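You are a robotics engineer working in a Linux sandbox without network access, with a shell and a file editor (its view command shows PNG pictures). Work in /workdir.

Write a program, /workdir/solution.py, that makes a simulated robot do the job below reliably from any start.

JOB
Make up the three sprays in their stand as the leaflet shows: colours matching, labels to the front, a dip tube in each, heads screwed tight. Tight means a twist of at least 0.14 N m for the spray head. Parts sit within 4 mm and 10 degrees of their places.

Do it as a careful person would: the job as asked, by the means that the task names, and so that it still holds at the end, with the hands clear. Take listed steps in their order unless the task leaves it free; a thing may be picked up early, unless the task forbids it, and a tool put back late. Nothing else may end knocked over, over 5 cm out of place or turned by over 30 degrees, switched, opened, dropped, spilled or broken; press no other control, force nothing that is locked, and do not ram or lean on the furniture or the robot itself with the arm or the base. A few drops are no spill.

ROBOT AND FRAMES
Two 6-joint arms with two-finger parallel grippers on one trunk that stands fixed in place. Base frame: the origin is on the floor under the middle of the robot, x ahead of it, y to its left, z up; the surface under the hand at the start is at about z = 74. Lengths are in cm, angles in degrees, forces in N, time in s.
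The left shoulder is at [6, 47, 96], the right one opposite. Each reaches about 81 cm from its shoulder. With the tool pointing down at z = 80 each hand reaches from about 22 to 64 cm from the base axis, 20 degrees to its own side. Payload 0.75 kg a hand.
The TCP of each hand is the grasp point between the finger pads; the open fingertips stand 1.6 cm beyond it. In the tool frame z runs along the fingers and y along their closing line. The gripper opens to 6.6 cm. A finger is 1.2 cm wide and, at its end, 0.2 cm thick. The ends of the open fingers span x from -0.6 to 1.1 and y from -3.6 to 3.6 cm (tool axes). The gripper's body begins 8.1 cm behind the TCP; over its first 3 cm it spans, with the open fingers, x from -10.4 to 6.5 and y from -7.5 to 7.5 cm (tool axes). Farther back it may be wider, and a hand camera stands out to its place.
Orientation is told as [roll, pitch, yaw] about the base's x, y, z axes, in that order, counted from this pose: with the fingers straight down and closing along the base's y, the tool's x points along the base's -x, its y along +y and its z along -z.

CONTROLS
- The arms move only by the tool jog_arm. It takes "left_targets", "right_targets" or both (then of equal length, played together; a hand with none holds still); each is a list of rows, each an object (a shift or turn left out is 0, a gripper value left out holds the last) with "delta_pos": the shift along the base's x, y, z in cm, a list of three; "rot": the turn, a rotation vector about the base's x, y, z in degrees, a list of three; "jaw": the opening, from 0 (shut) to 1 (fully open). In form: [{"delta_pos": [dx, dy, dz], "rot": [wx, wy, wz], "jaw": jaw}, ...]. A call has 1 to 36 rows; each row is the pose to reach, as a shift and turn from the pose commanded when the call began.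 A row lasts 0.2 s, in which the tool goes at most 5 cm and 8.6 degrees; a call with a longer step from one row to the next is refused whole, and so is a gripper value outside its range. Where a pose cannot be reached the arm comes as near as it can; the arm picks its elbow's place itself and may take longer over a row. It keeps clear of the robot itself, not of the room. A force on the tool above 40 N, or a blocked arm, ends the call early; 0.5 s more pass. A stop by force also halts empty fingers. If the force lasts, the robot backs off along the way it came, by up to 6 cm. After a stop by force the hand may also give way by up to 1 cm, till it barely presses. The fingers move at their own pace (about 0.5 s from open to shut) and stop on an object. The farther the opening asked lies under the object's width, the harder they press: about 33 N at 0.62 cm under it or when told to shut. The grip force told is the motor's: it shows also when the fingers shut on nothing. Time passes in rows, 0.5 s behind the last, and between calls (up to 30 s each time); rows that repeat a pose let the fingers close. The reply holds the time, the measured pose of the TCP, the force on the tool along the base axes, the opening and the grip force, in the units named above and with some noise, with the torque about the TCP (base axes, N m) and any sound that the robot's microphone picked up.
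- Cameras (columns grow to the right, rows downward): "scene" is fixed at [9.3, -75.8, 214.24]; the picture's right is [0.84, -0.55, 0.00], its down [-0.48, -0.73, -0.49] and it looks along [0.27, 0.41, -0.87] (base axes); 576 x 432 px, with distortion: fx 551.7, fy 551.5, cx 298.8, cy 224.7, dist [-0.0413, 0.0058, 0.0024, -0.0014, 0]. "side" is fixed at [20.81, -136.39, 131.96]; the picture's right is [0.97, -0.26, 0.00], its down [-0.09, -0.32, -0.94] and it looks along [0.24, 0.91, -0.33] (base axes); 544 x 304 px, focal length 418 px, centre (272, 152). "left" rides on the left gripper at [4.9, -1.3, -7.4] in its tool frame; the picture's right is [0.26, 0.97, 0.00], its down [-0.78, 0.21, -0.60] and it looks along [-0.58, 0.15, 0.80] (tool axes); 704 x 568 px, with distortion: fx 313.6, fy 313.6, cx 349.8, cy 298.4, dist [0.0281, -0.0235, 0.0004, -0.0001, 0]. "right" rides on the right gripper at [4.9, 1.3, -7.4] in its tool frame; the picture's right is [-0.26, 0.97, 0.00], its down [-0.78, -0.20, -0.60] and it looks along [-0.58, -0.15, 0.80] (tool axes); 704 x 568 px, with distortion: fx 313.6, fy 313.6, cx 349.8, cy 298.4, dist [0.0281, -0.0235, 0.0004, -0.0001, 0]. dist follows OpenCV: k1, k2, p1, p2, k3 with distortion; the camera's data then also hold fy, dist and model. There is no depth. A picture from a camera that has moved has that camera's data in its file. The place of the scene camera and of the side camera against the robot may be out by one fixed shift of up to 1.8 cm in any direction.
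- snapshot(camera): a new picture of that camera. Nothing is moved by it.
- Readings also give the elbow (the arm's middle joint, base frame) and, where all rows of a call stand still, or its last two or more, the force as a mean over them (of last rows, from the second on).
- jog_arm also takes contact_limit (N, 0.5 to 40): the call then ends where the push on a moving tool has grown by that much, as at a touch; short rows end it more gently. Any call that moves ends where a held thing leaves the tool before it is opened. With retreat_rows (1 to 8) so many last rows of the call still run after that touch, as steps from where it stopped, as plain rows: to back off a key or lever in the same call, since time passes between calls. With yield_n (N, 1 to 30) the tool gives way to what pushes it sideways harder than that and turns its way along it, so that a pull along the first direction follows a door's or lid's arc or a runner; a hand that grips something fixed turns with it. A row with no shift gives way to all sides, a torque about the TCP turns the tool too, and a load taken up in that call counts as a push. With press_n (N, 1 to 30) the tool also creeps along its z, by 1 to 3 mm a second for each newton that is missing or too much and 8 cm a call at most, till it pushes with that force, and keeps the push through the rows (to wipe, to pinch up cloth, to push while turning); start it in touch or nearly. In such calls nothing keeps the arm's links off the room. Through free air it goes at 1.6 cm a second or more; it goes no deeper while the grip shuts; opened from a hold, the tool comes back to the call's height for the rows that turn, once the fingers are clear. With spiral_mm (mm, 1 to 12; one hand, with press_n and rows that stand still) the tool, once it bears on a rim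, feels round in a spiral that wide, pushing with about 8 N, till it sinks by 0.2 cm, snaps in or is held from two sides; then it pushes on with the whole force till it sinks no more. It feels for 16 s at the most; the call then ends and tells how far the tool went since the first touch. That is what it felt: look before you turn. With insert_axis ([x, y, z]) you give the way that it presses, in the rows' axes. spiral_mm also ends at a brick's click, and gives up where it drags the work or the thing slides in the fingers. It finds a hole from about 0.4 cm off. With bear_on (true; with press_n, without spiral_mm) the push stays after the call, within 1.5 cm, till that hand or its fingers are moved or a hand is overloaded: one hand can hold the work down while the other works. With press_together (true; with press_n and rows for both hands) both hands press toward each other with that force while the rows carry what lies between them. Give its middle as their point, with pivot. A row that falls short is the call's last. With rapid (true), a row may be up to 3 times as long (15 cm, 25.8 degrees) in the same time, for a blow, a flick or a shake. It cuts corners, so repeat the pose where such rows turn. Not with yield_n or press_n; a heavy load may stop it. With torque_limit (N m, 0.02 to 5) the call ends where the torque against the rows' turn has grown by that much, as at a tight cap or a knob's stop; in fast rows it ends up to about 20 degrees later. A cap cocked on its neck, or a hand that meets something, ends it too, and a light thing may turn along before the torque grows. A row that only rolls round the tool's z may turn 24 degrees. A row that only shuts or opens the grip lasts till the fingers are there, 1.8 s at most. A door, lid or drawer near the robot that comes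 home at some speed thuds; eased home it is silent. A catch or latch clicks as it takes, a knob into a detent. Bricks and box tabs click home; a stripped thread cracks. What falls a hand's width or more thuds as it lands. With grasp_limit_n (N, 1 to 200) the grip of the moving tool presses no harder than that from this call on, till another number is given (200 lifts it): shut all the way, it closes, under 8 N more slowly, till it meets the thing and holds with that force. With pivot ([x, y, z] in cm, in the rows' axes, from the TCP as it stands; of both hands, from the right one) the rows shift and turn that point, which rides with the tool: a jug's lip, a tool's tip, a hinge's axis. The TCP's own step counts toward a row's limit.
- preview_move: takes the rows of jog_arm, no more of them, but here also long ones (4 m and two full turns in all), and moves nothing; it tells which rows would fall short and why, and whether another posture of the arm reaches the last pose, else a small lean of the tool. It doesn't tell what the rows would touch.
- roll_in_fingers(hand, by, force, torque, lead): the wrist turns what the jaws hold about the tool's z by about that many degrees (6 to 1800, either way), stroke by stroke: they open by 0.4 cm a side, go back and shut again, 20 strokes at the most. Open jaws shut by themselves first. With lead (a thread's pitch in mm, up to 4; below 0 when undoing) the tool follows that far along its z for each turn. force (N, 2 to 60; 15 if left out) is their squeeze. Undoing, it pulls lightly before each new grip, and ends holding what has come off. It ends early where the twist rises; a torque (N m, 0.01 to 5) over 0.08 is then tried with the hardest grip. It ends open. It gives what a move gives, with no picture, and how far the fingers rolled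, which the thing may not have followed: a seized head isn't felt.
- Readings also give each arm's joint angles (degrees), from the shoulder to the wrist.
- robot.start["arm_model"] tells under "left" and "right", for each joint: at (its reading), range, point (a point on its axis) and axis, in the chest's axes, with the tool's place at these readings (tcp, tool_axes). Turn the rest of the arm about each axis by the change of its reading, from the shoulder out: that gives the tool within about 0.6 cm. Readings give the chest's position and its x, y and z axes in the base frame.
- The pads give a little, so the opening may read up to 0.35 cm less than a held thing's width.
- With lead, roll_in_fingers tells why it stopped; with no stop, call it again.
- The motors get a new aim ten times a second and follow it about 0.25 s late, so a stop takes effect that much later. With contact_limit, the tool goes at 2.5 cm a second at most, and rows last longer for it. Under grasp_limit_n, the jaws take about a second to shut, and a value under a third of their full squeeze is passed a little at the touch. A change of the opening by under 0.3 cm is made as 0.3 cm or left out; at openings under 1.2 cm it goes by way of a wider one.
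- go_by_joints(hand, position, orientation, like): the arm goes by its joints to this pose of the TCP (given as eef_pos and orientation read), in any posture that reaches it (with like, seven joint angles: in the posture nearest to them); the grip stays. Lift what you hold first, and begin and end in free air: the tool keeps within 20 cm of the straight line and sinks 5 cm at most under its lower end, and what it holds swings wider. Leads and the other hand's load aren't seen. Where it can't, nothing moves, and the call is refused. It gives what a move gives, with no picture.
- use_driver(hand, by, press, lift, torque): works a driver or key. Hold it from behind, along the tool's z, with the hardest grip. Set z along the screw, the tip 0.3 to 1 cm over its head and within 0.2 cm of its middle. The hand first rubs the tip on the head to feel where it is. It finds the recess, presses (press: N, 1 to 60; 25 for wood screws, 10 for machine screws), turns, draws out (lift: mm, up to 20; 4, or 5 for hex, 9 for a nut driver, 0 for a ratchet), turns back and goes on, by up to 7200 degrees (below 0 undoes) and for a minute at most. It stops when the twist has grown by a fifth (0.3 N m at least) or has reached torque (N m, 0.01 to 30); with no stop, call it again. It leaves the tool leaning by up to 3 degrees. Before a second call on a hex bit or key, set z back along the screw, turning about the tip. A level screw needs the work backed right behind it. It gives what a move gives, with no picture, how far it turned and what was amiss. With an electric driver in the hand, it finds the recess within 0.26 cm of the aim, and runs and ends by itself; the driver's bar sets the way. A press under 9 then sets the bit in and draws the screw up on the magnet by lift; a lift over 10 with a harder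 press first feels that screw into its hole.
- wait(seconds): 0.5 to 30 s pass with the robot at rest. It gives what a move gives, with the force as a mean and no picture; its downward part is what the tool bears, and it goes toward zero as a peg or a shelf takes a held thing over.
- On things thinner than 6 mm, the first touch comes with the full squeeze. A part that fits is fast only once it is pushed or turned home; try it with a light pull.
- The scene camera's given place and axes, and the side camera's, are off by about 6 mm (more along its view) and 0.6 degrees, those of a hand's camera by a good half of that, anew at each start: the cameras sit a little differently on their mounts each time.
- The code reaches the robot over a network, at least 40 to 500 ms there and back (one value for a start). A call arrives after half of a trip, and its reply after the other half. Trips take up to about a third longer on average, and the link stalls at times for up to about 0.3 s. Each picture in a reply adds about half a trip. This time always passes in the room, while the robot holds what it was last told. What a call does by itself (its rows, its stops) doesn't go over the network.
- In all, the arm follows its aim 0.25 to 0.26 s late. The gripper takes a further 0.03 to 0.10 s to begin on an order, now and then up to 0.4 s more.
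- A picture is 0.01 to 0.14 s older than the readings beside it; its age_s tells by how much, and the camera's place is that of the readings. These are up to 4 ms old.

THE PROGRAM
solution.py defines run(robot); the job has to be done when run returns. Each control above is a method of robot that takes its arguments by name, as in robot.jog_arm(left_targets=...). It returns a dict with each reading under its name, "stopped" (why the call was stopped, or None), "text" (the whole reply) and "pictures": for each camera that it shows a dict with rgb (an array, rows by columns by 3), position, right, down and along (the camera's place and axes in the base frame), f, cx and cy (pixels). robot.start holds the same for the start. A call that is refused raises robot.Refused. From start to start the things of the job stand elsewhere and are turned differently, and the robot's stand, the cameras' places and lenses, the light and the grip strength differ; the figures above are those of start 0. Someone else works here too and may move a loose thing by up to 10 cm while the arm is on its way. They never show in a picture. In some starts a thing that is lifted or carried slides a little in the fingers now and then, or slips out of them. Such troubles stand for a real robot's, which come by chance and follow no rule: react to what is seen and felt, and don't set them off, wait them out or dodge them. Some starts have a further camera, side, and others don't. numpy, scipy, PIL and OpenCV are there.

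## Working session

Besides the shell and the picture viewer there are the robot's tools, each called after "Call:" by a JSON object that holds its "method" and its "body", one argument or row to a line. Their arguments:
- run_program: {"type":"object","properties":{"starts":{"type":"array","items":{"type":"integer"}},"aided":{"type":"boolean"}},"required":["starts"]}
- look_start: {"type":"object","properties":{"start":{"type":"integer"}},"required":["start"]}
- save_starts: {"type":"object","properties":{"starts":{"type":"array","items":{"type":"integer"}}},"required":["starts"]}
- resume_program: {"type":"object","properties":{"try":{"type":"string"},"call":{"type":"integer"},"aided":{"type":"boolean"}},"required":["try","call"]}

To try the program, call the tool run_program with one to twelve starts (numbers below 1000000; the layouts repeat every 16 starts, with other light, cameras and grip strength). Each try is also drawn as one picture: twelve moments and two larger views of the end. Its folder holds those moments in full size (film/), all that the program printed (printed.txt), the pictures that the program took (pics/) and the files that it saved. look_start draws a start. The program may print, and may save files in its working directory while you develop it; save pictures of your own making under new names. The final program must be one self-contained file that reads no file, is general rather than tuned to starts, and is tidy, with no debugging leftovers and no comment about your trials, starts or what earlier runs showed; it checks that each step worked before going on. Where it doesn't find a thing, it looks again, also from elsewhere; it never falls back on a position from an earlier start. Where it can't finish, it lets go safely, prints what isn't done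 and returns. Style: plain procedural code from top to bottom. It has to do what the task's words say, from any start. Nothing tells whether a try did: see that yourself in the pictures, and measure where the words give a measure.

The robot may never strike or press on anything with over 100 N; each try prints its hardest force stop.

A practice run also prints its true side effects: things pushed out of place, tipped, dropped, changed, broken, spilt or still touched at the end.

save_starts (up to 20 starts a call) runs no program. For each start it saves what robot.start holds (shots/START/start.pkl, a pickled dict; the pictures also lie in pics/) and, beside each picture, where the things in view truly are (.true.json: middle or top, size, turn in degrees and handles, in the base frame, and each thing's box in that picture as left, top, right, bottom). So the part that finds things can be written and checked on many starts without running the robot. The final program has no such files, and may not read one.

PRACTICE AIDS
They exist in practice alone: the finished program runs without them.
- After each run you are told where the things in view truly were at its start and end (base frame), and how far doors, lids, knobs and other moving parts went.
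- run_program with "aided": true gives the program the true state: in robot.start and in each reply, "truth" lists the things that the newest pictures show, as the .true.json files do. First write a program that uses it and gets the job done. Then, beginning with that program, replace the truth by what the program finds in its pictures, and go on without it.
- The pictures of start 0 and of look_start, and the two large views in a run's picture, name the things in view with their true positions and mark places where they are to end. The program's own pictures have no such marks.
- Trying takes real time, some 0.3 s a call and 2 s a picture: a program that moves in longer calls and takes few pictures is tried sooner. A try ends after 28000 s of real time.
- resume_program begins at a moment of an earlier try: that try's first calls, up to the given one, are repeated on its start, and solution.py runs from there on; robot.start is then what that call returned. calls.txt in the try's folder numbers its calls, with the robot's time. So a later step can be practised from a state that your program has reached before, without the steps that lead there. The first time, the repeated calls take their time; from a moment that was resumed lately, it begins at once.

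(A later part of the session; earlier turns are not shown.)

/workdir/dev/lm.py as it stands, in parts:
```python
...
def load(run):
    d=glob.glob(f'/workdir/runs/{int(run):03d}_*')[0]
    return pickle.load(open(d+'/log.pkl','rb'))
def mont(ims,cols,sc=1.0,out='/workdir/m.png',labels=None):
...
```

```bash
cd /workdir; cat src/p3_world.py src/p4_vision.py
```

```text
# ---------------------------------------------------------------- world model
# Every node (arm, hand, camera, thing) has a pose in its parent and six error terms in one
# covariance matrix, so that a picture corrects the things and the arms together.

nodes = {}
state = {}
JOINT_DOUBT = (0.8, 0.6, 0.6, 3.0, 1.8, 3.2)
HAND_DOUBT = np.array([0.3, 0.3, 0.3, 0.1, 0.1, 0.12])


class Trouble(Exception):
    """A step did not work; the job looks again and goes on."""


def add_node(name, parent, pose, doubt, **more):
    if name not in nodes:
        nodes[name] = {"slot": slice(len(state["cov"]), len(state["cov"]) + 6)}
        state["cov"] = np.pad(state["cov"], (0, 6))
    nodes[name].update(more)
    reset_node(name, parent, pose, doubt)


def reset_node(name, parent, pose, doubt):
    slot = nodes[name]["slot"]
    nodes[name].update(parent=parent, pose=pose)
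    state["cov"][slot] = state["cov"][:, slot] = 0
    add_doubt(name, doubt)


def add_doubt(name, doubt):
    slot = nodes[name]["slot"]
    state["cov"][slot, slot] += np.diag(np.square(doubt))


def world(name):
    return EYE if name is None else world(nodes[name]["parent"]) @ nodes[name]["pose"]


def lineage(name):
    return [] if name is None else [name] + lineage(nodes[name]["parent"])


def sensitivity(name, frame):
    """How the error terms move a node, as a nudge in the axes of frame."""
    out = np.zeros((6, len(state["cov"])))
    for link in lineage(name):
        node = nodes[link]
        if "offset" in node:
            frames = arm_frames(node["hand"], joints(node["hand"]) + node["offset"])
            axes = [adjoint(inv(frame) @ joint)[:, axis] for joint, axis in zip(frames, (2, 1, 1, 0, 1, 0))]
            out[:, node["slot"]] = np.array(axes).T * MIRROR[node["hand"]]
        else:
            out[:, node["slot"]] = adjoint(inv(frame) @ world(link))
    return out


def relative_sensitivity(name, base):
    frame = world(name)
    return sensitivity(name, frame) - sensitivity(base, frame)


def correct(sense, prior, step, posterior):
    """Spread a measured step, whose covariance went from prior to posterior, over all nodes."""
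    gain = state["cov"] @ sense.T @ inv(prior)
    change = gain @ step
    cov = state["cov"] - gain @ (prior - posterior) @ gain.T
    state["cov"] = (cov + cov.T) / 2
    for node in nodes.values():
        if "offset" in node:
            node["offset"] = node["offset"] + change[node["slot"]]
            node["pose"] = forward(node["hand"], joints(node["hand"]) + node["offset"])
        else:
            node["pose"] = node["pose"] @ nudge(change[node["slot"]])


def constrain(name, base, pose, doubt):
    """Tell the model that a node lies at pose in base, give or take doubt."""
    sense = relative_sensitivity(name, base)
    prior = sense @ state["cov"] @ sense.T + 1e-8 * np.eye(6)
    gain = prior @ inv(prior + np.diag(np.square(doubt)))
    correct(sense, prior, gain @ difference(inv(world(base)) @ world(name), pose), prior - gain @ prior)


def reparent(name, parent):
    """Hand a node over to another parent, keeping its place and what is known of it."""
    mix = np.eye(len(state["cov"]))
    mix[nodes[name]["slot"]] = relative_sensitivity(name, parent)
    state["cov"] = mix @ state["cov"] @ mix.T
    nodes[name].update(pose=inv(world(parent)) @ world(name), parent=parent)


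def things(kind=None):
    return [name for name, node in nodes.items() if node.get("found") and kind in (None, node["kind"])]


def held(hand):
    return next((name for name in things() if nodes[name]["parent"] == hand), None)


def joints(hand):
    return np.array(state["reading"][hand + "_joint angles"])[[0, 1, 3, 4, 5, 6]]


def finger_gap(hand):
    return state["reading"][hand + "_finger_gap"]


def take_reading(reply):
    """Follow the arms' readings; what was known of a hand's small errors fades as it moves."""
    state["reading"] = reply
    for hand in HANDS:
        arm, node = nodes[hand + " arm"], nodes[hand]
        pose = forward(hand, joints(hand) + arm["offset"])
        moved = difference(arm["pose"], pose)
        keep = math.exp(-norm(moved[:3]) / 150 - norm(moved[3:]) / 40)
        arm["pose"], node["pose"] = pose, nudge(keep * difference(EYE, node["pose"]))
        state["cov"][node["slot"]] *= keep
        state["cov"][:, node["slot"]] *= keep
        add_doubt(hand, HAND_DOUBT * math.sqrt(1 - keep ** 2))


def camera_pose(picture):
    pose = shift(*picture["position"])
    left, _, right = np.linalg.svd(np.array([picture["right"], picture["down"], picture["along"]]).T)
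    pose[:3, :3] = left @ right
    return pose


def begin(robot):
    nodes.clear()
    state.update(robot=robot, reading=robot.start, cov=np.zeros((0, 0)), slack={hand: np.zeros(6) for hand in HANDS},
                 chance=np.random.default_rng(0))
    for hand in HANDS:
        pose = forward(hand, joints(hand))
        add_node(hand + " arm", None, pose, JOINT_DOUBT, hand=hand, offset=np.zeros(6))
        add_node(hand, hand + " arm", EYE, HAND_DOUBT)
        add_node(hand + " camera", hand, inv(pose) @ camera_pose(robot.start["pictures"][hand]), (0.3,) * 6)


# ---------------------------------------------------------------- fitting shapes to pictures

TABLE_COLOUR = np.array([207.0, 200.0, 175.0])


def make_view(hand, picture):
    """A picture without distortion, its colours balanced on the table top."""
    lens = np.array([[picture["f"], 0, picture["cx"]], [0, picture.get("fy", picture["f"]), picture["cy"]], [0, 0, 1]])
    rgb = picture["rgb"]
    maps = cv2.initUndistortRectifyMap(lens, np.array(picture.get("dist", [0.0] * 5)), None, lens, rgb.shape[1::-1], cv2.CV_32FC1)
    rgb = cv2.remap(rgb, *maps, cv2.INTER_CUBIC, borderMode=cv2.BORDER_REPLICATE)
    view = {"hand": hand, "camera": hand + " camera", "lens": lens, "image": cv2.GaussianBlur(rgb.astype(np.float32), (0, 0), 0.7)}
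    pixels, seen = locate(view, box(np.arange(24, 60, 1.5), np.arange(-50, 42, 1.5), [TABLE]))
    colours = sample(view["image"], pixels[seen]) + 1
    tint = np.log(colours / colours[:, 1:2] / TABLE_COLOUR * 200)
    beige = (colours[:, 1] > 90) & (abs(tint[:, 0] - tint[:, 2]) < 0.13) & (abs(tint[:, 0] + tint[:, 2]) < 0.13)
    node = nodes[view["camera"]]
    node["tints"] = np.vstack([node.get("tints", np.zeros((1, 3))), tint[beige & (colours.max(1) < 245)]])[-5000:]
    level = np.percentile(colours[beige, 1], 65) if beige.sum() > 15 else 200
    view["image"] *= (200 / level / np.exp(np.median(node["tints"], 0))).astype(np.float32)
    return view


def project(view, points):
    return points[:, :2] / points[:, 2:] * np.diag(view["lens"])[:2] + view["lens"][:2, 2]


def in_picture(view, pixels, border=5):
    return ((pixels > border) & (pixels < np.array(view["image"].shape[1::-1]) - 1 - border)).all(1)


def locate(view, points):
    """The pixels of points of the base frame, and which of them lie in the picture."""
    points = apply(inv(world(view["camera"])), points)
    pixels = project(view, np.c_[points[:, :2], np.maximum(points[:, 2], 1)])
    return pixels, (points[:, 2] > 1) & in_picture(view, pixels)


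def sample(image, pixels):
    return np.stack([ndimage.map_coordinates(image[..., k], [pixels[..., 1], pixels[..., 0]], order=1, mode="nearest")
                     for k in range(3)], -1)


def likeness(paint, colours):
    """How much each colour looks like the paint, from 0 to 1."""
    red, green, blue = np.moveaxis(colours, -1, 0) / (colours.max(-1) + 12)
    cool = blue - red
    if paint == "green":
        return ramp(green - np.maximum(red, 1.03 * blue), 0.06, 0.2)
    if paint == "blue":
        return ramp(cool, 0.33, 0.5) * ramp(blue - green, 0.03, 0.12)
    if paint == "pink":
        return ramp(red - green, 0.12, 0.25) * ramp(blue - green, -0.02, 0.05)
    if paint == "grey":
        return ramp(cool, -0.07, 0.02) * ramp(cool, 0.5, 0.35) * ramp(abs(2 * green - red - blue), 0.3, 0.18) * ramp(colours[..., 0], 190, 160)
    if paint == "white":
        return ramp(cool, -0.13, -0.08) * ramp(cool, 0.13, 0.07) * ramp(abs(green - red), 0.12, 0.07) * ramp(colours[..., 1], 70, 110)
    return ramp(colours.max(-1), 105, 75) * ramp(np.ptp(colours, axis=-1), 30, 15)


CONTRAST = {"green": (-0.5, 1, -0.5), "blue": (-1, 0, 1), "pink": (0.5, -1, 0.5), "grey": (-1, 0, 0),
            "white": (-2, 0, 2.45), "black": (0, -1, 0)}


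def silhouette(view, piece, pose):
    """The corners of a part's outline in the picture: their numbers and their pixels."""
    points = apply(pose, piece["points"])
    ahead = np.flatnonzero(points[:, 2] > 0.8)
    if len(ahead) < 3:
        return None
    pixels = project(view, points[ahead])
    order = cv2.convexHull(pixels.astype(np.float32), returnPoints=False)[:, 0]
    return (ahead[order], pixels[order]) if len(order) > 2 else None


def depth_inside(polygon, pixels):
    sides = np.roll(polygon, -1, 0) - polygon
    normals = np.c_[sides[:, 1], -sides[:, 0]] / (norm(sides, axis=1)[:, None] + 1e-9)
    return -(pixels @ normals.T - (normals * polygon).sum(1)).max(1)


def entry_depth(piece, pose, rays):
    normals = piece["planes"][:, :3] @ pose[:3, :3].T
    slopes = rays @ normals.T
    return np.where(slopes < -1e-9, (normals @ pose[:3, 3] - piece["planes"][:, 3]) / np.minimum(slopes, -1e-9), -np.inf).max(1)


def screens(view, without=()):
    """Every part that may hide something in this view, with its pose in the camera and its silhouette."""
    to_camera = inv(world(view["camera"]))
    shapes = [(nodes[name]["parts"], name) for name in things() if name not in without]
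    shapes += [(finger_shape(finger_gap(hand)), hand) for hand in HANDS if hand not in without]
    placed = [(piece, to_camera @ world(name)) for parts, name in shapes for piece in parts]
    placed += [(PALM, to_camera @ world(OTHER[view["hand"]]))]
    return [(piece, pose, shape[1]) for piece, pose in placed if (shape := silhouette(view, piece, pose))]


def outline(view, parts, pose, others, margin=3.0, spacing=4.0):
    """Points along the visible outline of a shape: part, point, pixel and outward normal of each."""
    shapes = [silhouette(view, piece, pose) for piece in parts]
    rows = [np.zeros((0, 8))]
    for k, (piece, shape) in enumerate(zip(parts, shapes)):
        if shape and piece["paint"]:
            corners, pixels = piece["points"][shape[0]], shape[1]
            sides = np.roll(pixels, -1, 0) - pixels
            lengths = norm(sides, axis=1) + 1e-9
            ends = np.cumsum(lengths)
            along = np.arange(spacing / 2, min(ends[-1], 20000), spacing)
            first = np.searchsorted(ends, along)
            second = (first + 1) % len(pixels)
            share = (1 - (ends[first] - along) / lengths[first])[:, None]
            depths = apply(pose, corners)[:, 2:]
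            deep_share = share * depths[first] / (share * depths[first] + (1 - share) * depths[second])
            rows.append(np.c_[np.full(len(along), k), corners[first] + deep_share * (corners[second] - corners[first]),
                              pixels[first] + share * sides[first], (sides[:, ::-1] * (1, -1) / lengths[:, None])[first]])
    rows = np.vstack(rows)
    rows = rows[in_picture(view, rows[:, 4:6])]
    owner, points, pixels, normals = rows[:, 0].astype(int), rows[:, 1:4], rows[:, 4:6], rows[:, 6:]
    paints = np.array([str(piece["paint"]) for piece in parts])[owner]
    in_camera, shown = apply(pose, points), np.ones(len(rows), bool)
    covers = [(piece, pose, shape[1], k, 1.5, 0) for k, (piece, shape) in enumerate(zip(parts, shapes)) if shape]
    for piece, place, polygon, k, step, slack in covers + [(*other, -1, 0, margin) for other in others]:
        near = shown & (owner != k) & ((pixels > polygon.min(0) - 20) & (pixels < polygon.max(0) + 20)).all(1)
        if near.any():
            near[near] = depth_inside(polygon, (pixels + step * normals)[near]) > -slack
            behind = entry_depth(piece, place, in_camera[near] / in_camera[near, 2:]) > in_camera[near, 2] - 0.05
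            shown[near] = behind & (paints[near] != piece["paint"])
    in_camera = in_camera[shown]
    pull = np.c_[normals[shown], -(normals[shown] * in_camera[:, :2]).sum(1) / in_camera[:, 2]]
    pull = (pull * view["lens"][0, 0] / in_camera[:, 2:]) @ pose[:3, :3]
    return {"part": owner[shown], "paint": paints[shown], "pixel": pixels[shown], "normal": normals[shown],
            "slope": np.c_[np.cross(points[shown], pull) * np.pi / 180, pull]}


def find_edges(view, marks, reach):
    """For each outline point, how far along its normal the paint ends, and how clearly."""
    steps = np.arange(-reach - 4, reach + 5.0)
    colours = sample(view["image"], marks["pixel"][:, None] + steps[:, None] * marks["normal"][:, None])
    offsets, weights = np.zeros((2, len(colours)))
    inner = np.arange(4, len(steps) - 4)
    for paint in set(marks["paint"]):
        chosen = marks["paint"] == paint
        like, level = likeness(paint, colours[chosen]), colours[chosen] @ CONTRAST[paint]
        change = sum(like[:, inner - k] - like[:, inner + k] for k in (2, 3, 4)) / 3
        before, fall, after = (level[:, inner + k - 1] - level[:, inner + k + 1] for k in (-1, 0, 1))
        score = ramp(change, 0.2, 0.6) * ramp(fall, 3, 20) * (fall >= np.maximum(before, after))
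        best = np.arange(len(score)), (score * (1 - 0.4 * (steps[inner] / reach) ** 2) * (1 + 0.002 * fall)).argmax(1)
        fine = 0.5 * (after - before)[best] / np.maximum((2 * fall - before - after)[best], 1e-6)
        offsets[chosen], weights[chosen] = steps[inner][best[1]] + np.clip(fine, -1, 1), score[best]
    return offsets, weights


def fit(view, parts, expected, prior, others, start=None):
    """Fit a shape's outline to the picture; expected is its pose in the camera, prior the covariance of that."""
    pose = expected if start is None else start
    slopes = outline(view, parts, pose, others)["slope"]
    if len(slopes) < 12:
        return None
    reach = min(36, 5 + 2.5 * np.sqrt(np.percentile(((slopes @ prior) * slopes).sum(1), 80)))
    stiffness = inv(prior)
    for reach in [r for r in (36, 26, 18, 13, 9, 6) if r <= reach + 2] + [4, 3, 3]:
        marks = outline(view, parts, pose, others, 3 + reach / 3)
        offsets, weights = find_edges(view, marks, reach)
        slopes, step, scale = marks["slope"], np.zeros(6), max(0.8, reach / 3)
        pull = stiffness @ difference(expected, pose)
        for width, power in ((2, 1), (1, 1), (1, 2), (1, 2), (1, 2)):
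            trust = weights / (1 + ((offsets - slopes @ step) / (scale * width)) ** 2) ** power / (2 * scale) ** 2
            information = slopes.T @ (slopes * trust[:, None]) + stiffness
            step = np.linalg.solve(information, slopes.T @ (trust * offsets) - pull)
        pose = pose @ nudge(step)
    good = (weights > 0.2) & (abs(offsets - slopes @ step) < 1.5)
    step = difference(expected, pose)
    return {"pose": pose, "step": step, "cov": inv(information), "count": len(good), "good": good.sum(),
            "share": good.sum() / max(len(good), 1), "surprise": math.sqrt(step @ stiffness @ step), "marks": marks, "hits": good}
```

```bash
cd /workdir; cat src/p5_motion.py src/p6_look.py src/p7_handle.py
```

```text
# ---------------------------------------------------------------- motion

PLAY = np.array([0.2, 1.2, 0.35, 0.2, 0.2, 0.22])
JOINT_SWEEP = np.array([0.9, 0.9, 0.7, 0.3, 0.35, 0.15])
OPEN = 6.6


def sag(q):
    """How far the joints hang behind their aim under the arm's weight."""
    reach = UPPER_ARM * math.sin(math.radians(q[1] + CRANK)) + FOREARM * math.sin(math.radians(q[1] + q[2]))
    return np.array([0, 0.037 * reach - 0.35, 0, 0, 0.15, 0])


def posture(hand, pose):
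    """The joint readings at which the tool truly is at a pose, or at each of an array of poses."""
    return inverse(hand, pose @ inv(nodes[hand]["pose"])) - nodes[hand + " arm"]["offset"]


def leeway(postures):
    """How far a posture stays from the joints' limits; below zero where it can't be reached."""
    return np.nan_to_num(np.minimum(postures - JOINT_LOW, JOINT_HIGH - postures).min(-1), nan=-99)


def load_balls(name, in_tool):
    balls = nodes[name]["balls"]
    return np.c_[apply(in_tool, balls[:, :3]), balls[:, 3]]


def carried(hand):
    return [load_balls(name, inv(world(hand)) @ world(name)) for name in things() if hand in lineage(name)]


def arm_balls(hand, postures, balls):
    """Centres and radii of the balls given in the tool frame, then of those that cover the arm."""
    frames = arm_frames(hand, np.atleast_2d(postures) + nodes[hand + " arm"]["offset"])
    tool = frames[6] @ nodes[hand]["pose"]
    centres = balls[:, :3] @ tool[:, :3, :3].transpose(0, 2, 1) + tool[:, None, :3, 3]
    shoulder, elbow, wrist = (frames[i][:, None, :3, 3] for i in (1, 2, 4))
    share = np.linspace(0, 0.85, 6)[:, None]
    links = [elbow + share * (wrist - elbow), elbow + share[1:] * (shoulder - elbow)]
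    return np.concatenate([centres] + links, 1), np.r_[balls[:, 3], np.full(11, 4.5)]


def room(centres, radii, ignore=()):
    """For each set of balls, the least distance to the table and to the things on it."""
    least = centres[..., 2] - radii - ground(centres) if TABLE not in ignore else np.full(centres.shape[:-1], 99.0)
    for name in things():
        if name in ignore or set(lineage(name)) & {*HANDS}:
            continue
        local = apply(inv(world(name)), centres)
        for piece in nodes[name]["parts"]:
            out = abs(local - piece["middle"]) - piece["half"]
            least = np.minimum(least, norm(np.maximum(out, 0), axis=-1) + np.minimum(out.max(-1), 0) - radii)
    return least.min(-1)


def clearance(hand, postures, balls, ignore=(), alone=False):
    centres, radii = arm_balls(hand, postures, balls)
    least = room(centres, radii, ignore)
    if not alone:
        other = OTHER[hand]
        far, far_radii = arm_balls(other, joints(other), np.vstack([hand_balls(OPEN)] + carried(other)))
        apart = (cdist(centres.reshape(-1, 3), far[0]) - far_radii).min(1).reshape(len(centres), -1) - radii
        least = np.minimum(least, apart.min(1) - 2)
    return least


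def sweep(first, second):
    return norm((second - first) * JOINT_SWEEP)


def route(hand, goal, margin=2.0):
    """Postures that lead to goal with room to spare, or None."""
    balls = np.vstack([hand_balls(finger_gap(hand))] + carried(hand))
    ends = np.array([joints(hand), goal])
    at_ends = clearance(hand, ends, balls)

    def is_clear(postures):
        from_ends = cdist(postures * JOINT_SWEEP, ends * JOINT_SWEEP)
        needed = np.minimum((at_ends - 0.25 + 0.15 * from_ends).min(1), margin)
        return clearance(hand, postures, balls) >= needed

    def between(first, second):
        return np.linspace(first, second, 2 + int(sweep(first, second) / 1.5))

    if is_clear(between(*ends)).all():
        return [goal]
    stops = []
    for pose in forward(hand, ends + nodes[hand + " arm"]["offset"]):
        inward = (SHOULDER[hand] - pose[:3, 3]) * (1, 1, 0) / norm((SHOULDER[hand] - pose[:3, 3])[:2])
        stops += [posture(hand, shift(*(back * inward + (0, 0, up))) @ pose) for up in (0, 3, 6, 10, 15, 20) for back in (0, 4, 10)]
    stops = [q for q in stops if leeway(q) > 0]
    for spread in (6, 12, 25):
        guesses = np.linspace(*ends, 80) + state["chance"].normal(size=(80, 6)) * spread * (0.7, 1, 1, 1, 1.2, 1.5)
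        stops += list(np.clip(guesses, JOINT_LOW + 2, JOINT_HIGH - 2))
        stops = [q for q, clear in zip(stops, is_clear(np.array(stops))) if clear]
        points = np.array([*ends, *stops])
        cost = cdist(points * JOINT_SWEEP, points * JOINT_SWEEP)
        queue, done, checks = [(0.0, 0.0, (0,))], set(), 0
        while queue and checks < 500:
            _, spent, path = heapq.heappop(queue)
            if path[-1] in done:
                continue
            checks += 1
            if len(path) > 1 and not is_clear(between(points[path[-2]], points[path[-1]])).all():
                continue
            if path[-1] == 1:
                return list(points[list(path[1:])])
            done.add(path[-1])
            for k in set(range(len(points))) - done:
                total = spent + cost[path[-1], k] + 3
                heapq.heappush(queue, (total + 1.5 * cost[k, 1], total, path + (k,)))
    return None


def jog(hand, postures, pace=4.0, gap=None, touch=False, **options):
    """Drive the arm through postures at pace cm a row, leading each joint by its play.

    Returns why the robot stopped early, or None."""
    path = [joints(hand)]
    for q in postures:
        path += list(np.linspace(path[-1], q, 2 + int(sweep(path[-1], q) / 0.3))[1:])
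    slack, aims = state["slack"][hand], []
    for before, q in zip(path[:1] + path, path):
        slack = np.clip(slack - 10 * (q - before), -PLAY, PLAY) if aims else slack
        aims.append(q - sag(q) - slack)
    poses, kept = forward(hand, np.array(aims)), [0]
    for k in range(2, len(aims)):
        step = difference(poses[kept[-1]], poses[k])
        if norm(forward(hand, path[k])[:3, 3] - forward(hand, path[kept[-1]])[:3, 3]) > pace \
                or norm(step[3:]) > 4.8 or norm(step[:3]) > 8.2 or sweep(path[kept[-1]], path[k]) > 2 * pace:
            kept.append(k - 1)
    kept.append(len(aims) - 1)
    for first in range(0, len(kept) - 1, 36):
        chunk = kept[first:first + 37]
        rows = [{"delta_pos": (poses[k] - poses[chunk[0]])[:3, 3].tolist(),
                 "rot": rotation_vector(poses[k][:3, :3] @ poses[chunk[0]][:3, :3].T).tolist()} for k in chunk[1:]]
        if gap is not None:
            rows[0]["jaw"] = gap / OPEN
        reply = state["robot"].jog_arm(**{hand + "_targets": rows}, **options)
        take_reading(reply)
        if reply["stopped"] or "out of reach" in reply["text"]:
            state["slack"] = {side: -sag(joints(side)) for side in HANDS}
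            return reply["stopped"] or "out of reach"
    moved = abs(joints(hand) - path[0]) > 0.25
    left_over = joints(hand) - sag(joints(hand)) - aims[-1]
    state["slack"][hand] = left_over if touch else np.where(moved, slack, np.clip(left_over, -PLAY, PLAY))
    return None


def straight(first, second):
    """Poses along the straight way between two poses of the tool."""
    step = difference(first, second)
    count = 1 + int(max(norm(step[3:]), norm(step[:3]) / 5))
    return np.array([first @ nudge(step * k / count) for k in range(1, count + 1)])


def follow(hand, poses, pace=2.0, **options):
    postures = posture(hand, poses)
    if leeway(postures).min() < -6 or any(sweep(*pair) > 12 for pair in zip([joints(hand), *postures], postures)):
        raise Trouble("the way is out of the %s arm's reach" % hand)
    return jog(hand, postures, pace, **options)


def slide(hand, pose, pace=2.0, **options):
    return follow(hand, straight(world(hand), pose), pace, **options)


def settle(hand, pose, within=0.12, tries=4):
    """Go straight to pose and take out what the soft joints leave over."""
    for _ in range(tries):
        if slide(hand, pose):
            raise Trouble("the %s hand met something" % hand)
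        error = difference(world(hand), pose)
        if norm(error[3:]) < within and norm(error[:3]) < 0.8:
            break


def travel(hand, pose, gap=None):
    """Go to a pose by a clear way."""
    goal = posture(hand, pose)
    postures = route(hand, goal) if leeway(goal) > -6 else None
    if postures is None:
        raise Trouble("no clear way for the %s hand" % hand)
    if jog(hand, postures, 2.5 if held(hand) else 4.0, gap):
        raise Trouble("the %s hand was stopped on its way" % hand)


def set_fingers(hand, gap, force=200):
    row = {"jaw": gap / OPEN}
    take_reading(state["robot"].jog_arm(**{hand + "_targets": [row] * 3}, grasp_limit_n=force))


# ---------------------------------------------------------------- looking

FIT_FLOOR = np.diag([0.2, 0.2, 0.2, 0.03, 0.03, 0.05]) ** 2


def track(view, name, parts):
    """Fit a known shape in a view and correct the model by it. Returns the fit, or None if it is out of sight."""
    sense = relative_sensitivity(name, view["camera"])
    prior = sense @ state["cov"] @ sense.T + FIT_FLOOR
    result = fit(view, parts, inv(world(view["camera"])) @ world(name), prior, screens(view, [name]))
    if result:
        result["sound"] = result["share"] > 0.55 and result["surprise"] < 6
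        if result["sound"]:
            correct(sense, prior, result["step"], result["cov"])
    return result


def look(hand):
    """Take a picture with a hand's camera and correct the model by all that it shows."""
    take_reading(state["robot"].wait(seconds=0.5))
    view = make_view(hand, state["robot"].snapshot(camera=hand)["pictures"][hand])
    if finger_gap(hand) > 6 and nodes[hand].get("sightings", 0) < 3:
        result = track(view, hand, finger_shape(finger_gap(hand)))
        nodes[hand]["sightings"] = nodes[hand].get("sightings", 0) + bool(result and result["sound"])
    view["fits"] = {}
    for kind in ("stand", "bottle", "head", "tube"):
        for name in things(kind):
            view["fits"][name] = track(view, name, nodes[name]["parts"])
    return view


def viewpoints(hand, point, distances, slopes, ignore=()):
    """Tool poses from which the hand's camera has a clear sight of a point, and the bearing and cost of each."""
    bearing, slope, roll = box(range(0, 360, 15), slopes, range(0, 360, 30)).T
    sights = shift(*point) @ turn(2, bearing) @ turn(1, 90 + slope) @ turn(2, roll)
    cameras = np.concatenate([sights @ shift(z=-distance) @ turn(0, -15) for distance in distances])
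    tools = cameras @ inv(nodes[hand + " camera"]["pose"])
    postures = posture(hand, tools)
    good = leeway(postures) > 4
    tools, postures, eyes = tools[good], postures[good], cameras[good, None, :3, 3]
    free = clearance(hand, postures, hand_balls(OPEN))
    sight = room(point + (eyes - point) * np.linspace(0.15, 1, 12)[:, None], 0, [*ignore, TABLE])
    costs = np.where(free > 2, 3 * ramp(free, 6, 2) + 6 * ramp(sight, 2.5, 0) + norm((postures - joints(hand)) * JOINT_SWEEP, axis=1) / 50, np.inf)
    return tools, np.tile(bearing, len(distances))[good], costs


# ---------------------------------------------------------------- picking and placing

# Height of the grip on the thing, how far beyond the TCP it lies, the thing's width there, the squeeze.
GRIP = {"stand": (2.9, 0.6, 4.9, 25), "bottle": (13.25, 0.7, 2.58, 20), "tube": (13.95, 1.25, 1.18, 15), "head": (5.0, 0.6, 2.3, 25)}
RISE = {"stand": 2.0, "bottle": 4.5, "tube": 7.0, "head": 4.5}
TILTS = (0, 8, -8, 15, -15, 22, -22, 30, -30, 45, -45, 60, -60, 75, -75, 90, -90)
PARKED = {hand: shift(28, SHOULDER[hand][1], 106) @ DOWN for hand in HANDS}
APPROACH = shift(z=-4.0)


def grips(kind):
    """The tool poses, in a thing's own axes, at which it can be held, and their tilts (above 0 the camera is on top)."""
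    height, depth = GRIP[kind][:2]
    sides, tilts = box(range(0, 360, 15 if kind in ("bottle", "tube") else 180), TILTS, [0])[:, :2].T
    return shift(z=height) @ turn(2, sides) @ turn(1, tilts) @ DOWN @ shift(0 if kind == "head" else -0.25, 0, -depth), tilts


def family(name):
    return [other for other in things() if name in lineage(other)]


def effort(hand, tools, rise, ignore):
    """What it costs to reach each tool pose, to draw back from it and to lift from it; inf where that can't be done."""
    postures = posture(hand, np.array([tools, tools @ APPROACH, shift(z=rise) @ tools]))
    spare = leeway(postures).min(0)
    costs = np.where(spare > 1, 3 * ramp(spare, 14, 0) ** 2, np.inf)
    good = np.isfinite(costs)
    if good.any():
        free = clearance(hand, postures[:2, good].reshape(-1, 6), hand_balls(OPEN), ignore, alone=True).reshape(2, -1).min(0)
        costs[good] += np.where(free > -0.2, 3 * ramp(free, 1.5, -0.2) ** 2, np.inf)
    return costs


def park(hand):
    if norm(difference(world(hand), PARKED[hand])[3:]) > 3:
        travel(hand, PARKED[hand])


def aim(hand, target, within=0.15):
    """Look and move until the tool is at target(), which the pictures keep correcting."""
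    for _ in range(5):
        view = look(hand)
        error = difference(world(hand), target())
        if norm(error[3:]) < within and norm(error[:3]) < 1:
            break
        settle(hand, target(), within * 0.7)
    return view


def pick(hand, name, grip, rise):
    kind = nodes[name]["kind"]
    width, force = GRIP[kind][2:]
    park(OTHER[hand])
    travel(hand, world(name) @ grip @ APPROACH, OPEN)
    aim(hand, lambda: world(name) @ grip @ APPROACH, 0.4)
    settle(hand, world(name) @ grip)
    aim(hand, lambda: world(name) @ grip, 0.2)
    set_fingers(hand, 0, force)
    if not width - 0.6 < finger_gap(hand) < width + 0.3:
        raise Trouble("the fingers did not close on the " + name)
    reparent(name, hand)
    add_doubt(name, (1, 1, 1, 0.15, 0.15, 0.05))
    slide(hand, shift(z=rise) @ world(hand), 1.5)
    look(hand)


def release(hand, name, parent):
    set_fingers(hand, OPEN)
    reparent(name, parent)
    add_doubt(name, (1, 1, 1, 0.2, 0.2, 0.1))
    slide(hand, world(hand) @ APPROACH)
    look(hand)
```

```bash
cd /workdir; for f in aid.py e3.py e5.py e6.py e7.py e8.py off.py res.py mk.sh lm.py lay.py; do echo "#### $f"; cat dev/$f; done
```

```text
#### aid.py
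# ---- development aids
import pickle, time
np.set_printoptions(precision=2, suppress=True, linewidth=200)
LOG=[]
def ground(c): return TABLE+0*c[...,2]
def P(p,o=(0,0,0)): return shift(*p)@turn(2,o[2])@turn(1,o[1])@turn(0,o[0])@DOWN
def add_thing(name,kind,colour,pose,doubt=(1,1,1,.1,.1,.1)):
    parts=shape_of(kind,colour)
    add_node(name,None,pose,doubt,kind=kind,colour=colour,parts=parts,balls=shape_balls(parts),found=True)
def save(): pickle.dump(LOG,open('log.pkl','wb'))
def tpose(t):
    M=shift(t['centre'][0],t['centre'][1],t['foot_top_z'][0])@turn(2,t['yaw'])
    return M@shift(0.83) if t['name']=='spray head' else M
KIND={'spray stand':'stand','refill bottle':'bottle','dip tube':'tube','spray head':'head'}
def show(h,tag=''):
    r=state['reading']; print(tag,h[0],'t',r['time_s'],'p',world(h)[:3,3],'F',r[h+'_ft_force'],'T',r[h+'_wrist_torque'],'gap',r[h+'_finger_gap'],r[h+'_finger_force'],'stop',r['stopped'])
def snap_model(): return dict(nodes={n:{k:v for k,v in d.items() if k not in('parts','balls','tints')} for n,d in nodes.items()},cov=state['cov'].copy(),slack=dict(state['slack']))
class Spy:
    """logs the pictures with the model as it stood before each"""
    def __init__(s,robot): s.r=robot; s.start=robot.start; s.Refused=robot.Refused; s.n=0
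    def __getattr__(s,k):
        def f(**a):
            r=getattr(s.r,k)(**a); s.n+=1
            if r.get('truth') is not None: state['truth']=r['truth']
            if k=='snapshot': LOG.append(dict(tag=state.get('tag',''),cam=a['camera'],pic=r['pictures'][a['camera']],read={k:v for k,v in state['reading'].items() if k not in('pictures','arm_model')},truth=r.get('truth'),model=snap_model(),call=s.n))
            return r
        return f
def run(robot):
    begin(Spy(robot))
    try: go(state['robot'])
    except Trouble as e:
        import traceback; traceback.print_exc(limit=-4); print('TROUBLE',e)
    finally: LOG.append(dict(tag='end',cam=None,model=snap_model())); save()
def terr(n):
    T=[t for t in state['truth'] if KIND.get(t['name'])==nodes[n]['kind']]
    if not T: return 'no truth'
    mid={'stand':(0,0,2.1),'bottle':(0,0,7.1),'tube':(0,0,7.2),'head':(-.83,0,3.5)}[nodes[n]['kind']]; c=apply(world(n),mid)
    t=min(T,key=lambda t:norm(c-t['centre'])); return 'true %s y%s t%s z%s | est-true %s y%.1f t%.1f'%(t['centre'],t['yaw'],t['tilt'],t['foot_top_z'],c-t['centre'],wrap(heading(world(n)[:3,0])-t['yaw']),lean(world(n)[:3,2]))
#### e3.py
_look=look
def look(h):
    v=_look(h); LOG[-1]['fits']={n:(f['count'],round(f['share'],2),round(f['surprise'],1)) for n,f in v['fits'].items() if f}; return v
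def setup(robot):
    for h in HANDS: travel(h,PARKED[h])
    robot.snapshot(camera='scene'); T=robot.start['truth']+state['truth']
    for t in T:
        if t['name'] in KIND and not any(norm(world(n)[:2,3]-tpose(t)[:2,3])<2 for n in things()):
            k=KIND[t['name']]; add_thing(k+str(len(things(k))),k,'green',tpose(t),{'stand':(.01,.01,.3,.04,.04,.01),'bottle':(.01,.01,.3,.04,.04,.01),'tube':(1,1,.01,.15,.15,.01),'head':(.5,.5,.4,.2,.06,.01)}[k])
    votes={}
    for h,ps in(('left',[([36,14,106],60),([32,30,106],0)]),('right',[([36,-14,106],-60),([34,-34,104],0)])):
        for p,y in ps:
            travel(h,P(p,(0,0,y))); v=look(h)
            for n in things('bottle')+things('head'):
                px,s=locate(v,apply(world(n),[(0,0,11.5 if 'bottle' in n else 6.5)]))
                if s[0]: votes[n]=votes.get(n,0)+np.array([likeness(c,sample(v['image'],px))[0] for c in COLOURS])
            for n,vt in votes.items(): nodes[n]['colour']=COLOURS[vt.argmax()]; nodes[n]['parts']=shape_of(nodes[n]['kind'],nodes[n]['colour'])
        park(h)
    print({n:nodes[n]['colour'] for n in votes})
def rise_at(name,parent): return 14.5 if nodes[name]['kind']=='tube' and parent else RISE[nodes[name]['kind']]
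def leg_costs(name,pose,parent,precise):
    G,tl=grips(nodes[name]['kind']); ign=family(name)+lineage(parent)[:1]
    return np.array([effort(h,pose@G,rise_at(name,parent),ign)+(tl/25)**2+(np.where((tl<-15)|(tl>22),np.inf,(tl/15)**2) if precise else 0) for h in HANDS])
def direct(name,parent,pose,precise=True):
    C=leg_costs(name,world(name),nodes[name]['parent'],False)+leg_costs(name,world(parent)@pose,parent,precise)
    i,j=np.unravel_index(C.argmin(),C.shape); return C[i,j],HANDS[i],j
def put(hand,name,parent,pose,rise,entry):
    tgt=lambda up:(lambda: shift(z=up)@world(parent)@pose@inv(nodes[name]['pose']))
    travel(hand,tgt(rise)())
    aim(hand,tgt(rise),.3)
    if entry:
        settle(hand,tgt(entry)()); aim(hand,tgt(entry),.1); print('  hover',terr(name)); show(hand,'  hover')
    slide(hand,tgt(.3)(),1); show(hand,'  down'); print('     left',difference(world(hand),tgt(0)()))
    slide(hand,tgt(-.2)(),1,touch=True); show(hand,'  seat'); print('     left',difference(world(hand),tgt(0)()))
    release(hand,name,parent); print('  put',name,terr(name),difference(pose,nodes[name]['pose']),'call',state['robot'].n)
def move(name,parent,pose,precise,entry=0):
    c,h,j=direct(name,parent,pose,precise); G,tl=grips(nodes[name]['kind']); print('move',name,h,'cost %.1f'%c,'tilt',tl[j]); state['tag']='pick '+name
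    if not np.isfinite(c): raise Trouble('no plan')
    pick(h,name,G[j],rise_at(name,nodes[name]['parent'])); show(h,'  held'); print('  in hand',difference(inv(G[j]),nodes[name]['pose']),terr(name),LOG[-1]['fits'].get(name)); state['tag']='put '+name
    put(h,name,parent,pose,rise_at(name,parent),entry)
def drag(st,end,goal):
    S=world(st); hitch=apply(S,(end*PITCH,0,0))[:2]; tail=apply(S,(-end*10,0,0))[:2]; path=[]
    for p in np.linspace(hitch,goal,16):
        u=(p-tail)/norm(p-tail); tail=p-21.2*u; path.append(shift(*p,TABLE)@turn(2,heading(u*end))@shift(-end*PITCH))
    path=np.array(path); G,tl=grips('stand'); G=shift(end*PITCH)@G; best=(np.inf,)
    for h in HANDS:
        for g,t in zip(G,tl):
            q=posture(h,path@g); c=effort(h,path@g,0,[st]).max()+(t/30)**2+3*ramp(q[:,2].min(),70,30)
            if c<best[0]: best=(c,h,g,t,q[:,2].min())
    c,h,g,t,q3=best; print('drag',h,c,t,q3); state['tag']='drag'
    travel(h,world(st)@g@APPROACH,OPEN); aim(h,lambda:world(st)@g@APPROACH,.4); settle(h,world(st)@g); set_fingers(h,0); show(h,'  closed')
    reparent(st,h); add_doubt(st,(.3,.3,3,.5,.3,.1))
    for k in range(1,16,5):
        stop=follow(h,path[k:k+5]@inv(nodes[st]['pose']),1); show(h,'  dragging')
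        if stop: break
    release(h,st,None); print('  dragged',terr(st),'plan',path[-1][:2,3],heading(path[-1][:3,0]),'call',state['robot'].n)
def go(robot):
    setup(robot); st='stand0'
    drag(st,-1,np.array([32.5,0.]))
    for k,c in enumerate(COLOURS):
        n=[n for n in things('bottle') if nodes[n]['colour']==c][0]; goal=shift((k-1)*PITCH,0,POCKET_FLOOR)
        if direct(n,st,goal)[0]>6:
            best=None
            for y in range(0,360,30):
                S=shift(28,-11,TABLE)@turn(2,y); mid=leg_costs(n,S,None,False)
                cost=(leg_costs(n,world(n),None,False)+mid).min()+(mid+leg_costs(n,world(st)@goal,st,True)).min()
                if best is None or cost<best[0]: best=(cost,S)
            move(n,None,best[1],False)
        move(n,st,goal,True,3.2+.7)
    for c in ('pink',):
        b=[n for n in things('bottle') if nodes[n]['colour']=='blue'][0]; t=things('tube')[0]
        goal=shift(z=BOTTLE_HEIGHT-TUBE_FLANGE)
        move(t,b,min((goal@turn(2,y) for y in range(0,360,30)),key=lambda g:direct(t,b,g)[0]),True,13.3+.7)
#### e5.py
def go(robot):
    h='right'; b='bottle0'; n='head0'; G,tl=grips('head'); t0=time.time()
    for k in range(3): constrain('bottle%d'%k,'stand0',shift((k-1)*PITCH,0,POCKET_FLOOR),(2,2,2,.1,.1,.02))
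    constrain('tube0',b,shift(z=1)@turn(2,heading(nodes['tube0']['pose'][:3,0])),(2,2,200,.1,.1,.05))
    g=G[0]; state['tag']='pick head'
    pick(h,n,g,4.5); show(h,'held'); print('in hand',difference(inv(g),nodes[n]['pose']),terr(n),LOG[-1]['fits'].get(n))
    yaw=max(range(0,360,10),key=lambda y:-np.nan_to_num(abs(posture(h,world(b)@shift(z=16)@turn(2,y)@g)[5]+130),nan=999))
    tgt=lambda up:(lambda: shift(*apply(world(b),(0,0,BOTTLE_HEIGHT+up)))@turn(2,heading(world(b)[:3,0])+yaw)@inv(nodes[n]['pose']))
    travel(h,tgt(2.2)()); state['tag']='hover'; aim(h,tgt(2.2),.2); print('hover',terr(n),joints(h))
    pt=apply(world(b),(0,0,15)); T,be,c=viewpoints('left',pt,(22,),(10,20),family(b)); travel('left',T[c.argmin()]); print('obs',be[c.argmin()],c.min())
    look('left'); print(terr(n),terr(b),LOG[-1]['fits'])
    settle(h,tgt(.5)(),.08); look('left'); look(h); print('low',difference(world(h),tgt(.5)()),terr(n),terr(b),'call',robot.n)
    settle(h,tgt(.5)(),.08)
    for up in(0,-.5,-1,-1.5,-2,-2.5):
        slide(h,tgt(up)(),.5,touch=True); look('left'); show(h,'  %.1f'%up); print('     rel',difference(world(b),world(n)),terr(n),'call',robot.n)
    print(time.time()-t0)
#### e6.py
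def tt(k):
    T=[t for t in state['truth'] if t['name']==k]; t=min(T,key=lambda t:norm(np.array(t['centre'][:2])-(31,-1))); return '%s y%s t%s z%s'%(t['centre'][:2],t['yaw'],t['tilt'],t['foot_top_z'][0])
def go(robot):
    h='right'; b='bottle0'; n='head0'; t0=time.time(); state['tag']='screw'
    set_fingers(h,0,200); total=0
    G=shift(z=-.3)@world(h); z0=world(h)[2,3]
    for stroke in range(5):
        while joints(h)[5]<150:
            G=G@turn(2,22.5); G[2,3]=world(h)[2,3]-.3; total+=22.5
            stop=slide(h,G,touch=True,torque_limit=.25); r=state['reading']
            print(total,'q6 %.0f dz %.2f'%(joints(h)[5],world(h)[2,3]-z0),r[h+'_ft_force'],r[h+'_wrist_torque'][2],r[h+'_finger_gap'],stop and stop[:60],'| head',tt('spray head'),'| bot',tt('refill bottle'))
            if stop: break
        look('left'); print('call',robot.n,state['reading']['time_s'],time.time()-t0)
        if stop: print(r['text']); break
        Z=world(h)[2,3]; set_fingers(h,OPEN); G[2,3]=Z; slide(h,shift(z=3.6)@G); G=G@turn(2,-90)@turn(2,-90); travel(h,shift(z=3.6)@G); print('   free',tt('spray head')); settle(h,G); set_fingers(h,0); G[2,3]-=.3
#### e7.py
def tt(k):
    T=[t for t in state['truth'] if t['name']==k]; t=min(T,key=lambda t:norm(np.array(t['centre'][:2])-(31,-1))); return 'y%s t%s z%s'%(t['yaw'],t['tilt'],t['foot_top_z'][0])
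def go(robot):
    h='right'; G=world(h); set_fingers(h,OPEN); slide(h,shift(z=3.6)@G); G=G@turn(2,-90)@turn(2,-90); travel(h,shift(z=3.6)@G); settle(h,G); set_fingers(h,0)
    def roll(a,n=1,**o):
        z=forward(h,joints(h))[:3,2]
        r=robot.jog_arm(right_targets=[{'rot':(z*a*k/n).tolist()} for k in range(1,n+1)],**o); take_reading(r)
        print('q6 %.1f'%joints(h)[5],'Tz %.2f'%np.dot(r[h+'_wrist_torque'],-z),r[h+'_finger_gap'],r[h+'_finger_force'],r['stopped'] and r['stopped'][:50],'| head',tt('spray head'),'| bot',tt('refill bottle'),[l for l in r['text'].split('\n') if 'sound' in l or 'heard' in l or 'crack' in l])
    roll(45,3)
    for k in range(16): roll(2.5)
    for k in range(5): roll(5)
    for k in range(9): roll(-5)
    set_fingers(h,OPEN); slide(h,shift(z=4)@world(h)); print(tt('spray head'),tt('refill bottle'))
#### e8.py
SURVEY={'left':((40,44,109,-90),(28,36,107,-20),(34,26,109,-65),(33,15,109,0)),'right':((34,-55,104,90),(27,-42,106,10),(30,-28,108,35),(34,-15,109,20))}
def go(robot):
    park('right')
    for h in HANDS:
        for *p,y in SURVEY[h]:
            travel(h,shift(*p)@turn(2,y)@DOWN); take_reading(robot.wait(seconds=.5)); robot.snapshot(camera=h)
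        park(h)
    robot.snapshot(camera='scene')
#### off.py
"""offline loading of the solution's parts"""
import sys,glob,pickle,os
sys.path.insert(0,'/workdir/dev')
from lm import mont
for f in sorted(glob.glob('/workdir/src/p*.py'))+['/workdir/dev/aid.py']: exec(compile(open(f).read(),f,'exec'),globals())
class Fake:
    def __init__(s,start): s.start=start
def loadrun(d): return pickle.load(open(glob.glob('/workdir/runs/'+d+'*')[0]+'/log.pkl','rb'))
def beginlog(L):
    st=dict(L[0]['read']); st['pictures']={}
    base=L[0]['read']
    for h in HANDS:
        l=[l for l in L if l['cam']==h][0]; p=dict(l['pic'])
        Q=lambda r: np.array(r[h+'_joint angles'])[[0,1,3,4,5,6]]
        C=forward(h,Q(base))@inv(forward(h,Q(l['read'])))@camera_pose(p)
        p.update(position=C[:3,3],right=C[:3,0],down=C[:3,1],along=C[:3,2]); st['pictures'][h]=p
    begin(Fake(st))
def drawfits(view,fs,sc=1,gain=1.2,polys=()):
    im=cv2.resize((255*np.clip(view['image']/255.,0,1)**(1/gain)).astype(np.uint8),None,fx=sc,fy=sc,interpolation=cv2.INTER_CUBIC)
    for p in polys: cv2.polylines(im,[np.int32((p+.5)*sc)],True,(0,255,255))
    for f in fs:
        if f is None: continue
        for p,g in zip(f['marks']['pixel'],f['hits']):
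            p=(p+.5)*sc-.5; cv2.circle(im,(int(round(p[0])),int(round(p[1]))),1 if sc>1 else 0,(255,255,0) if g else (255,0,0),-1)
    return im
def cropfit(view,f,sc=2,w=400,h=400,fs=None):
    S=f['marks']['pixel']; c=((S.max(0)+S.min(0))/2).astype(int); im=np.pad(drawfits(view,fs or [f],sc),((h,h),(w,w),(0,0)))
    return im[sc*c[1]+h//2:sc*c[1]+h*3//2,sc*c[0]+w//2:sc*c[0]+w*3//2][::-1,::-1]
#### res.py
"""prints code that restores the model as it stood at a snapshot call of a try"""
import sys,pickle,base64,zlib,glob
d=glob.glob('/workdir/runs/'+sys.argv[1]+'*')[0]; L=pickle.load(open(d+'/log.pkl','rb')); call=int(sys.argv[2])
l=[l for l in L if l.get('call')==call][0]
blob=base64.b64encode(zlib.compress(pickle.dumps(dict(model=l['model'],read=l['read'],truth=l['truth'])))).decode()
print('''
def begin(robot):
    import base64,zlib
    B=pickle.loads(zlib.decompress(base64.b64decode(%r))); M=B['model']
    nodes.update(M['nodes']); state.update(M.get('more',{})); state.update(robot=robot,reading=B['read'],cov=M['cov'],slack=M['slack'],chance=np.random.default_rng(0),truth=B['truth']); robot.n=%d
    for n,d in nodes.items():
        if 'kind' in d: d['parts']=shape_of(d['kind'],d['colour']); d['balls']=shape_balls(d['parts'])
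'''%(blob,call))
#### mk.sh
#!/bin/bash
cd /workdir; cat src/p*.py dev/aid.py "$@" > solution.py; python3 -m pyflakes solution.py 2>/dev/null; python3 -c "import ast;ast.parse(open('solution.py').read())"
#### lm.py
import sys,pickle,glob
from PIL import Image, ImageDraw
import numpy as np
def load(run):
    d=glob.glob(f'/workdir/runs/{int(run):03d}_*')[0]
    return pickle.load(open(d+'/log.pkl','rb'))
def mont(ims,cols,sc=1.0,out='/workdir/m.png',labels=None):
    ims=[Image.fromarray(np.ascontiguousarray(i)) if isinstance(i,np.ndarray) else i for i in ims]
    ims=[im.resize((int(im.width*sc),int(im.height*sc)),Image.LANCZOS) for im in ims]
    w=max(i.width for i in ims); h=max(i.height for i in ims)
    W=Image.new('RGB',(w*cols,h*((len(ims)+cols-1)//cols)))
    for i,im in enumerate(ims):
        if labels: ImageDraw.Draw(im).text((3,3),str(labels[i]),fill=(255,255,0))
        W.paste(im,((i%cols)*w,(i//cols)*h))
    W.save(out)
if __name__=='__main__':
    L=load(sys.argv[1]); cols=int(sys.argv[2]); sc=float(sys.argv[3])
    idx=[]
    for a in sys.argv[4:]:
        if '-' in a[1:]: lo,hi=a.split('-'); idx+=list(range(int(lo),min(len(L)-1,int(hi))+1))
        else: idx.append(int(a))
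    mont([L[i]['pic']['rgb'][::-1,::-1] if L[i]['cam'] in('left','right') else L[i]['pic']['rgb'] for i in idx],cols,sc,labels=[f"{i} {L[i]['cam']} {L[i]['tag']}" for i in idx])
def crop(rgb,x0,y0,x1,y1,sc=3,gain=1.0,grid=20):
    import cv2
    a=np.clip(255*(rgb[y0:y1,x0:x1]/255.)**(1/gain),0,255).astype(np.uint8)
    a=cv2.resize(a,None,fx=sc,fy=sc,interpolation=cv2.INTER_CUBIC)
    im=Image.fromarray(a); d=ImageDraw.Draw(im)
    if grid:
        for x in range(-(-x0//grid)*grid,x1,grid):
            d.line([((x-x0+.5)*sc,0),((x-x0+.5)*sc,8)],fill=(255,0,0)); d.text(((x-x0)*sc+3,8),str(x),fill=(255,0,0))
        for y in range(-(-y0//grid)*grid,y1,grid):
            d.line([(0,(y-y0+.5)*sc),(8,(y-y0+.5)*sc)],fill=(255,0,0)); d.text((9,(y-y0)*sc),str(y),fill=(255,0,0))
            for x in range(-(-x0//grid)*grid,x1,grid): d.ellipse([(x-x0+.5)*sc-1,(y-y0+.5)*sc-1,(x-x0+.5)*sc+1,(y-y0+.5)*sc+1],fill=(255,0,0))
    return im
#### lay.py
import json,glob,pickle,numpy as np
for s in range(16):
    th={}
    for f in glob.glob(f'shots/{s}/pics/*.true.json')+glob.glob(f'shots/{s+16}/pics/*.true.json'):
        J=json.load(open(f))
        if s==0 and 'scene' in f and '/0/' in f: print(json.dumps(J)[:1500])
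        L=J if isinstance(J,list) else J.get('things',J.get('truth'))
        for t in L:
            th[(t['name'],tuple(np.round(t['centre'],0)))]=t
    print('--',s)
    d={}
    for k,t in sorted(th.items()):
        d.setdefault(t['name'],[]).append('(%.1f %.1f %.1f y%s%s)'%(*t['centre'],t.get('yaw'),' t%s'%t['tilt'] if t.get('tilt',0)>3 else ''))
    for n,v in d.items(): print('  ',n,' '.join(v))
```

```bash
cd /workdir; cat > dev/sv2.py <<'E'
import sys; sys.path.insert(0,'/workdir/dev')
from lm import *
L=pickle.load(open('/workdir/runs/015_start%s/log.pkl'%sys.argv[1],'rb'))
mont([l['pic']['rgb'][::-1,::-1] if l['cam']!='scene' else l['pic']['rgb'] for l in L if l['cam']],3,0.8,labels=[str(i) for i in range(9)])
E
python3 dev/sv2.py 41; python3 - <<'E'
import pickle
L=pickle.load(open('/workdir/runs/015_start41/log.pkl','rb'))
for t in L[-2]['truth']: print(t)
E
```

```text
{'name': 'spray stand', 'centre': [43.2, -25.0, 76.1], 'size': [31.6, 8.0, 4.2], 'yaw': 151.0, 'tilt': 0, 'foot_top_z': [74.0, 78.2]}
{'name': 'refill bottle', 'centre': [41.0, 1.8, 81.9], 'size': [5.9, 3.8, 14.2], 'yaw': 25.0, 'tilt': 0, 'foot_top_z': [74.8, 89.0]}
{'name': 'dip tube', 'centre': [53.8, 16.3, 82.0], 'size': [2.4, 2.4, 14.4], 'yaw': 85.0, 'tilt': 1, 'foot_top_z': [74.8, 89.2]}
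{'name': 'refill bottle', 'centre': [44.8, 30.6, 75.9], 'size': [5.9, 3.8, 14.2], 'yaw': -8.0, 'tilt': 90, 'foot_top_z': [73.8, 77.9]}
{'name': 'dip tube', 'centre': [53.1, 8.8, 82.0], 'size': [2.4, 2.4, 14.4], 'yaw': 85.0, 'tilt': 1, 'foot_top_z': [74.8, 89.2]}
{'name': 'refill bottle', 'centre': [31.0, -0.9, 75.9], 'size': [5.9, 3.8, 14.2], 'yaw': -88.0, 'tilt': 90, 'foot_top_z': [73.9, 77.8]}
{'name': 'dip tube', 'centre': [52.8, 1.6, 82.0], 'size': [2.4, 2.4, 14.4], 'yaw': 85.0, 'tilt': 1, 'foot_top_z': [74.8, 89.2]}
{'name': 'spray head', 'centre': [37.7, -58.5, 79.7], 'size': [8.7, 3.4, 7.0], 'yaw': 21.0, 'tilt': 0, 'foot_top_z': [76.2, 83.2]}
{'name': 'spray head', 'centre': [32.2, -44.3, 79.7], 'size': [8.7, 3.4, 7.0], 'yaw': 21.0, 'tilt': 0, 'foot_top_z': [76.2, 83.2]}
{'name': 'spray head', 'centre': [36.8, -50.7, 79.7], 'size': [8.7, 3.4, 7.0], 'yaw': 21.0, 'tilt': 0, 'foot_top_z': [76.2, 83.2]}
{'name': 'spray head board', 'centre': [36.7, -50.7, 75.7], 'size': [23.0, 16.0, 3.4], 'yaw': -69.0, 'tilt': 0, 'foot_top_z': [74.0, 77.4]}
```

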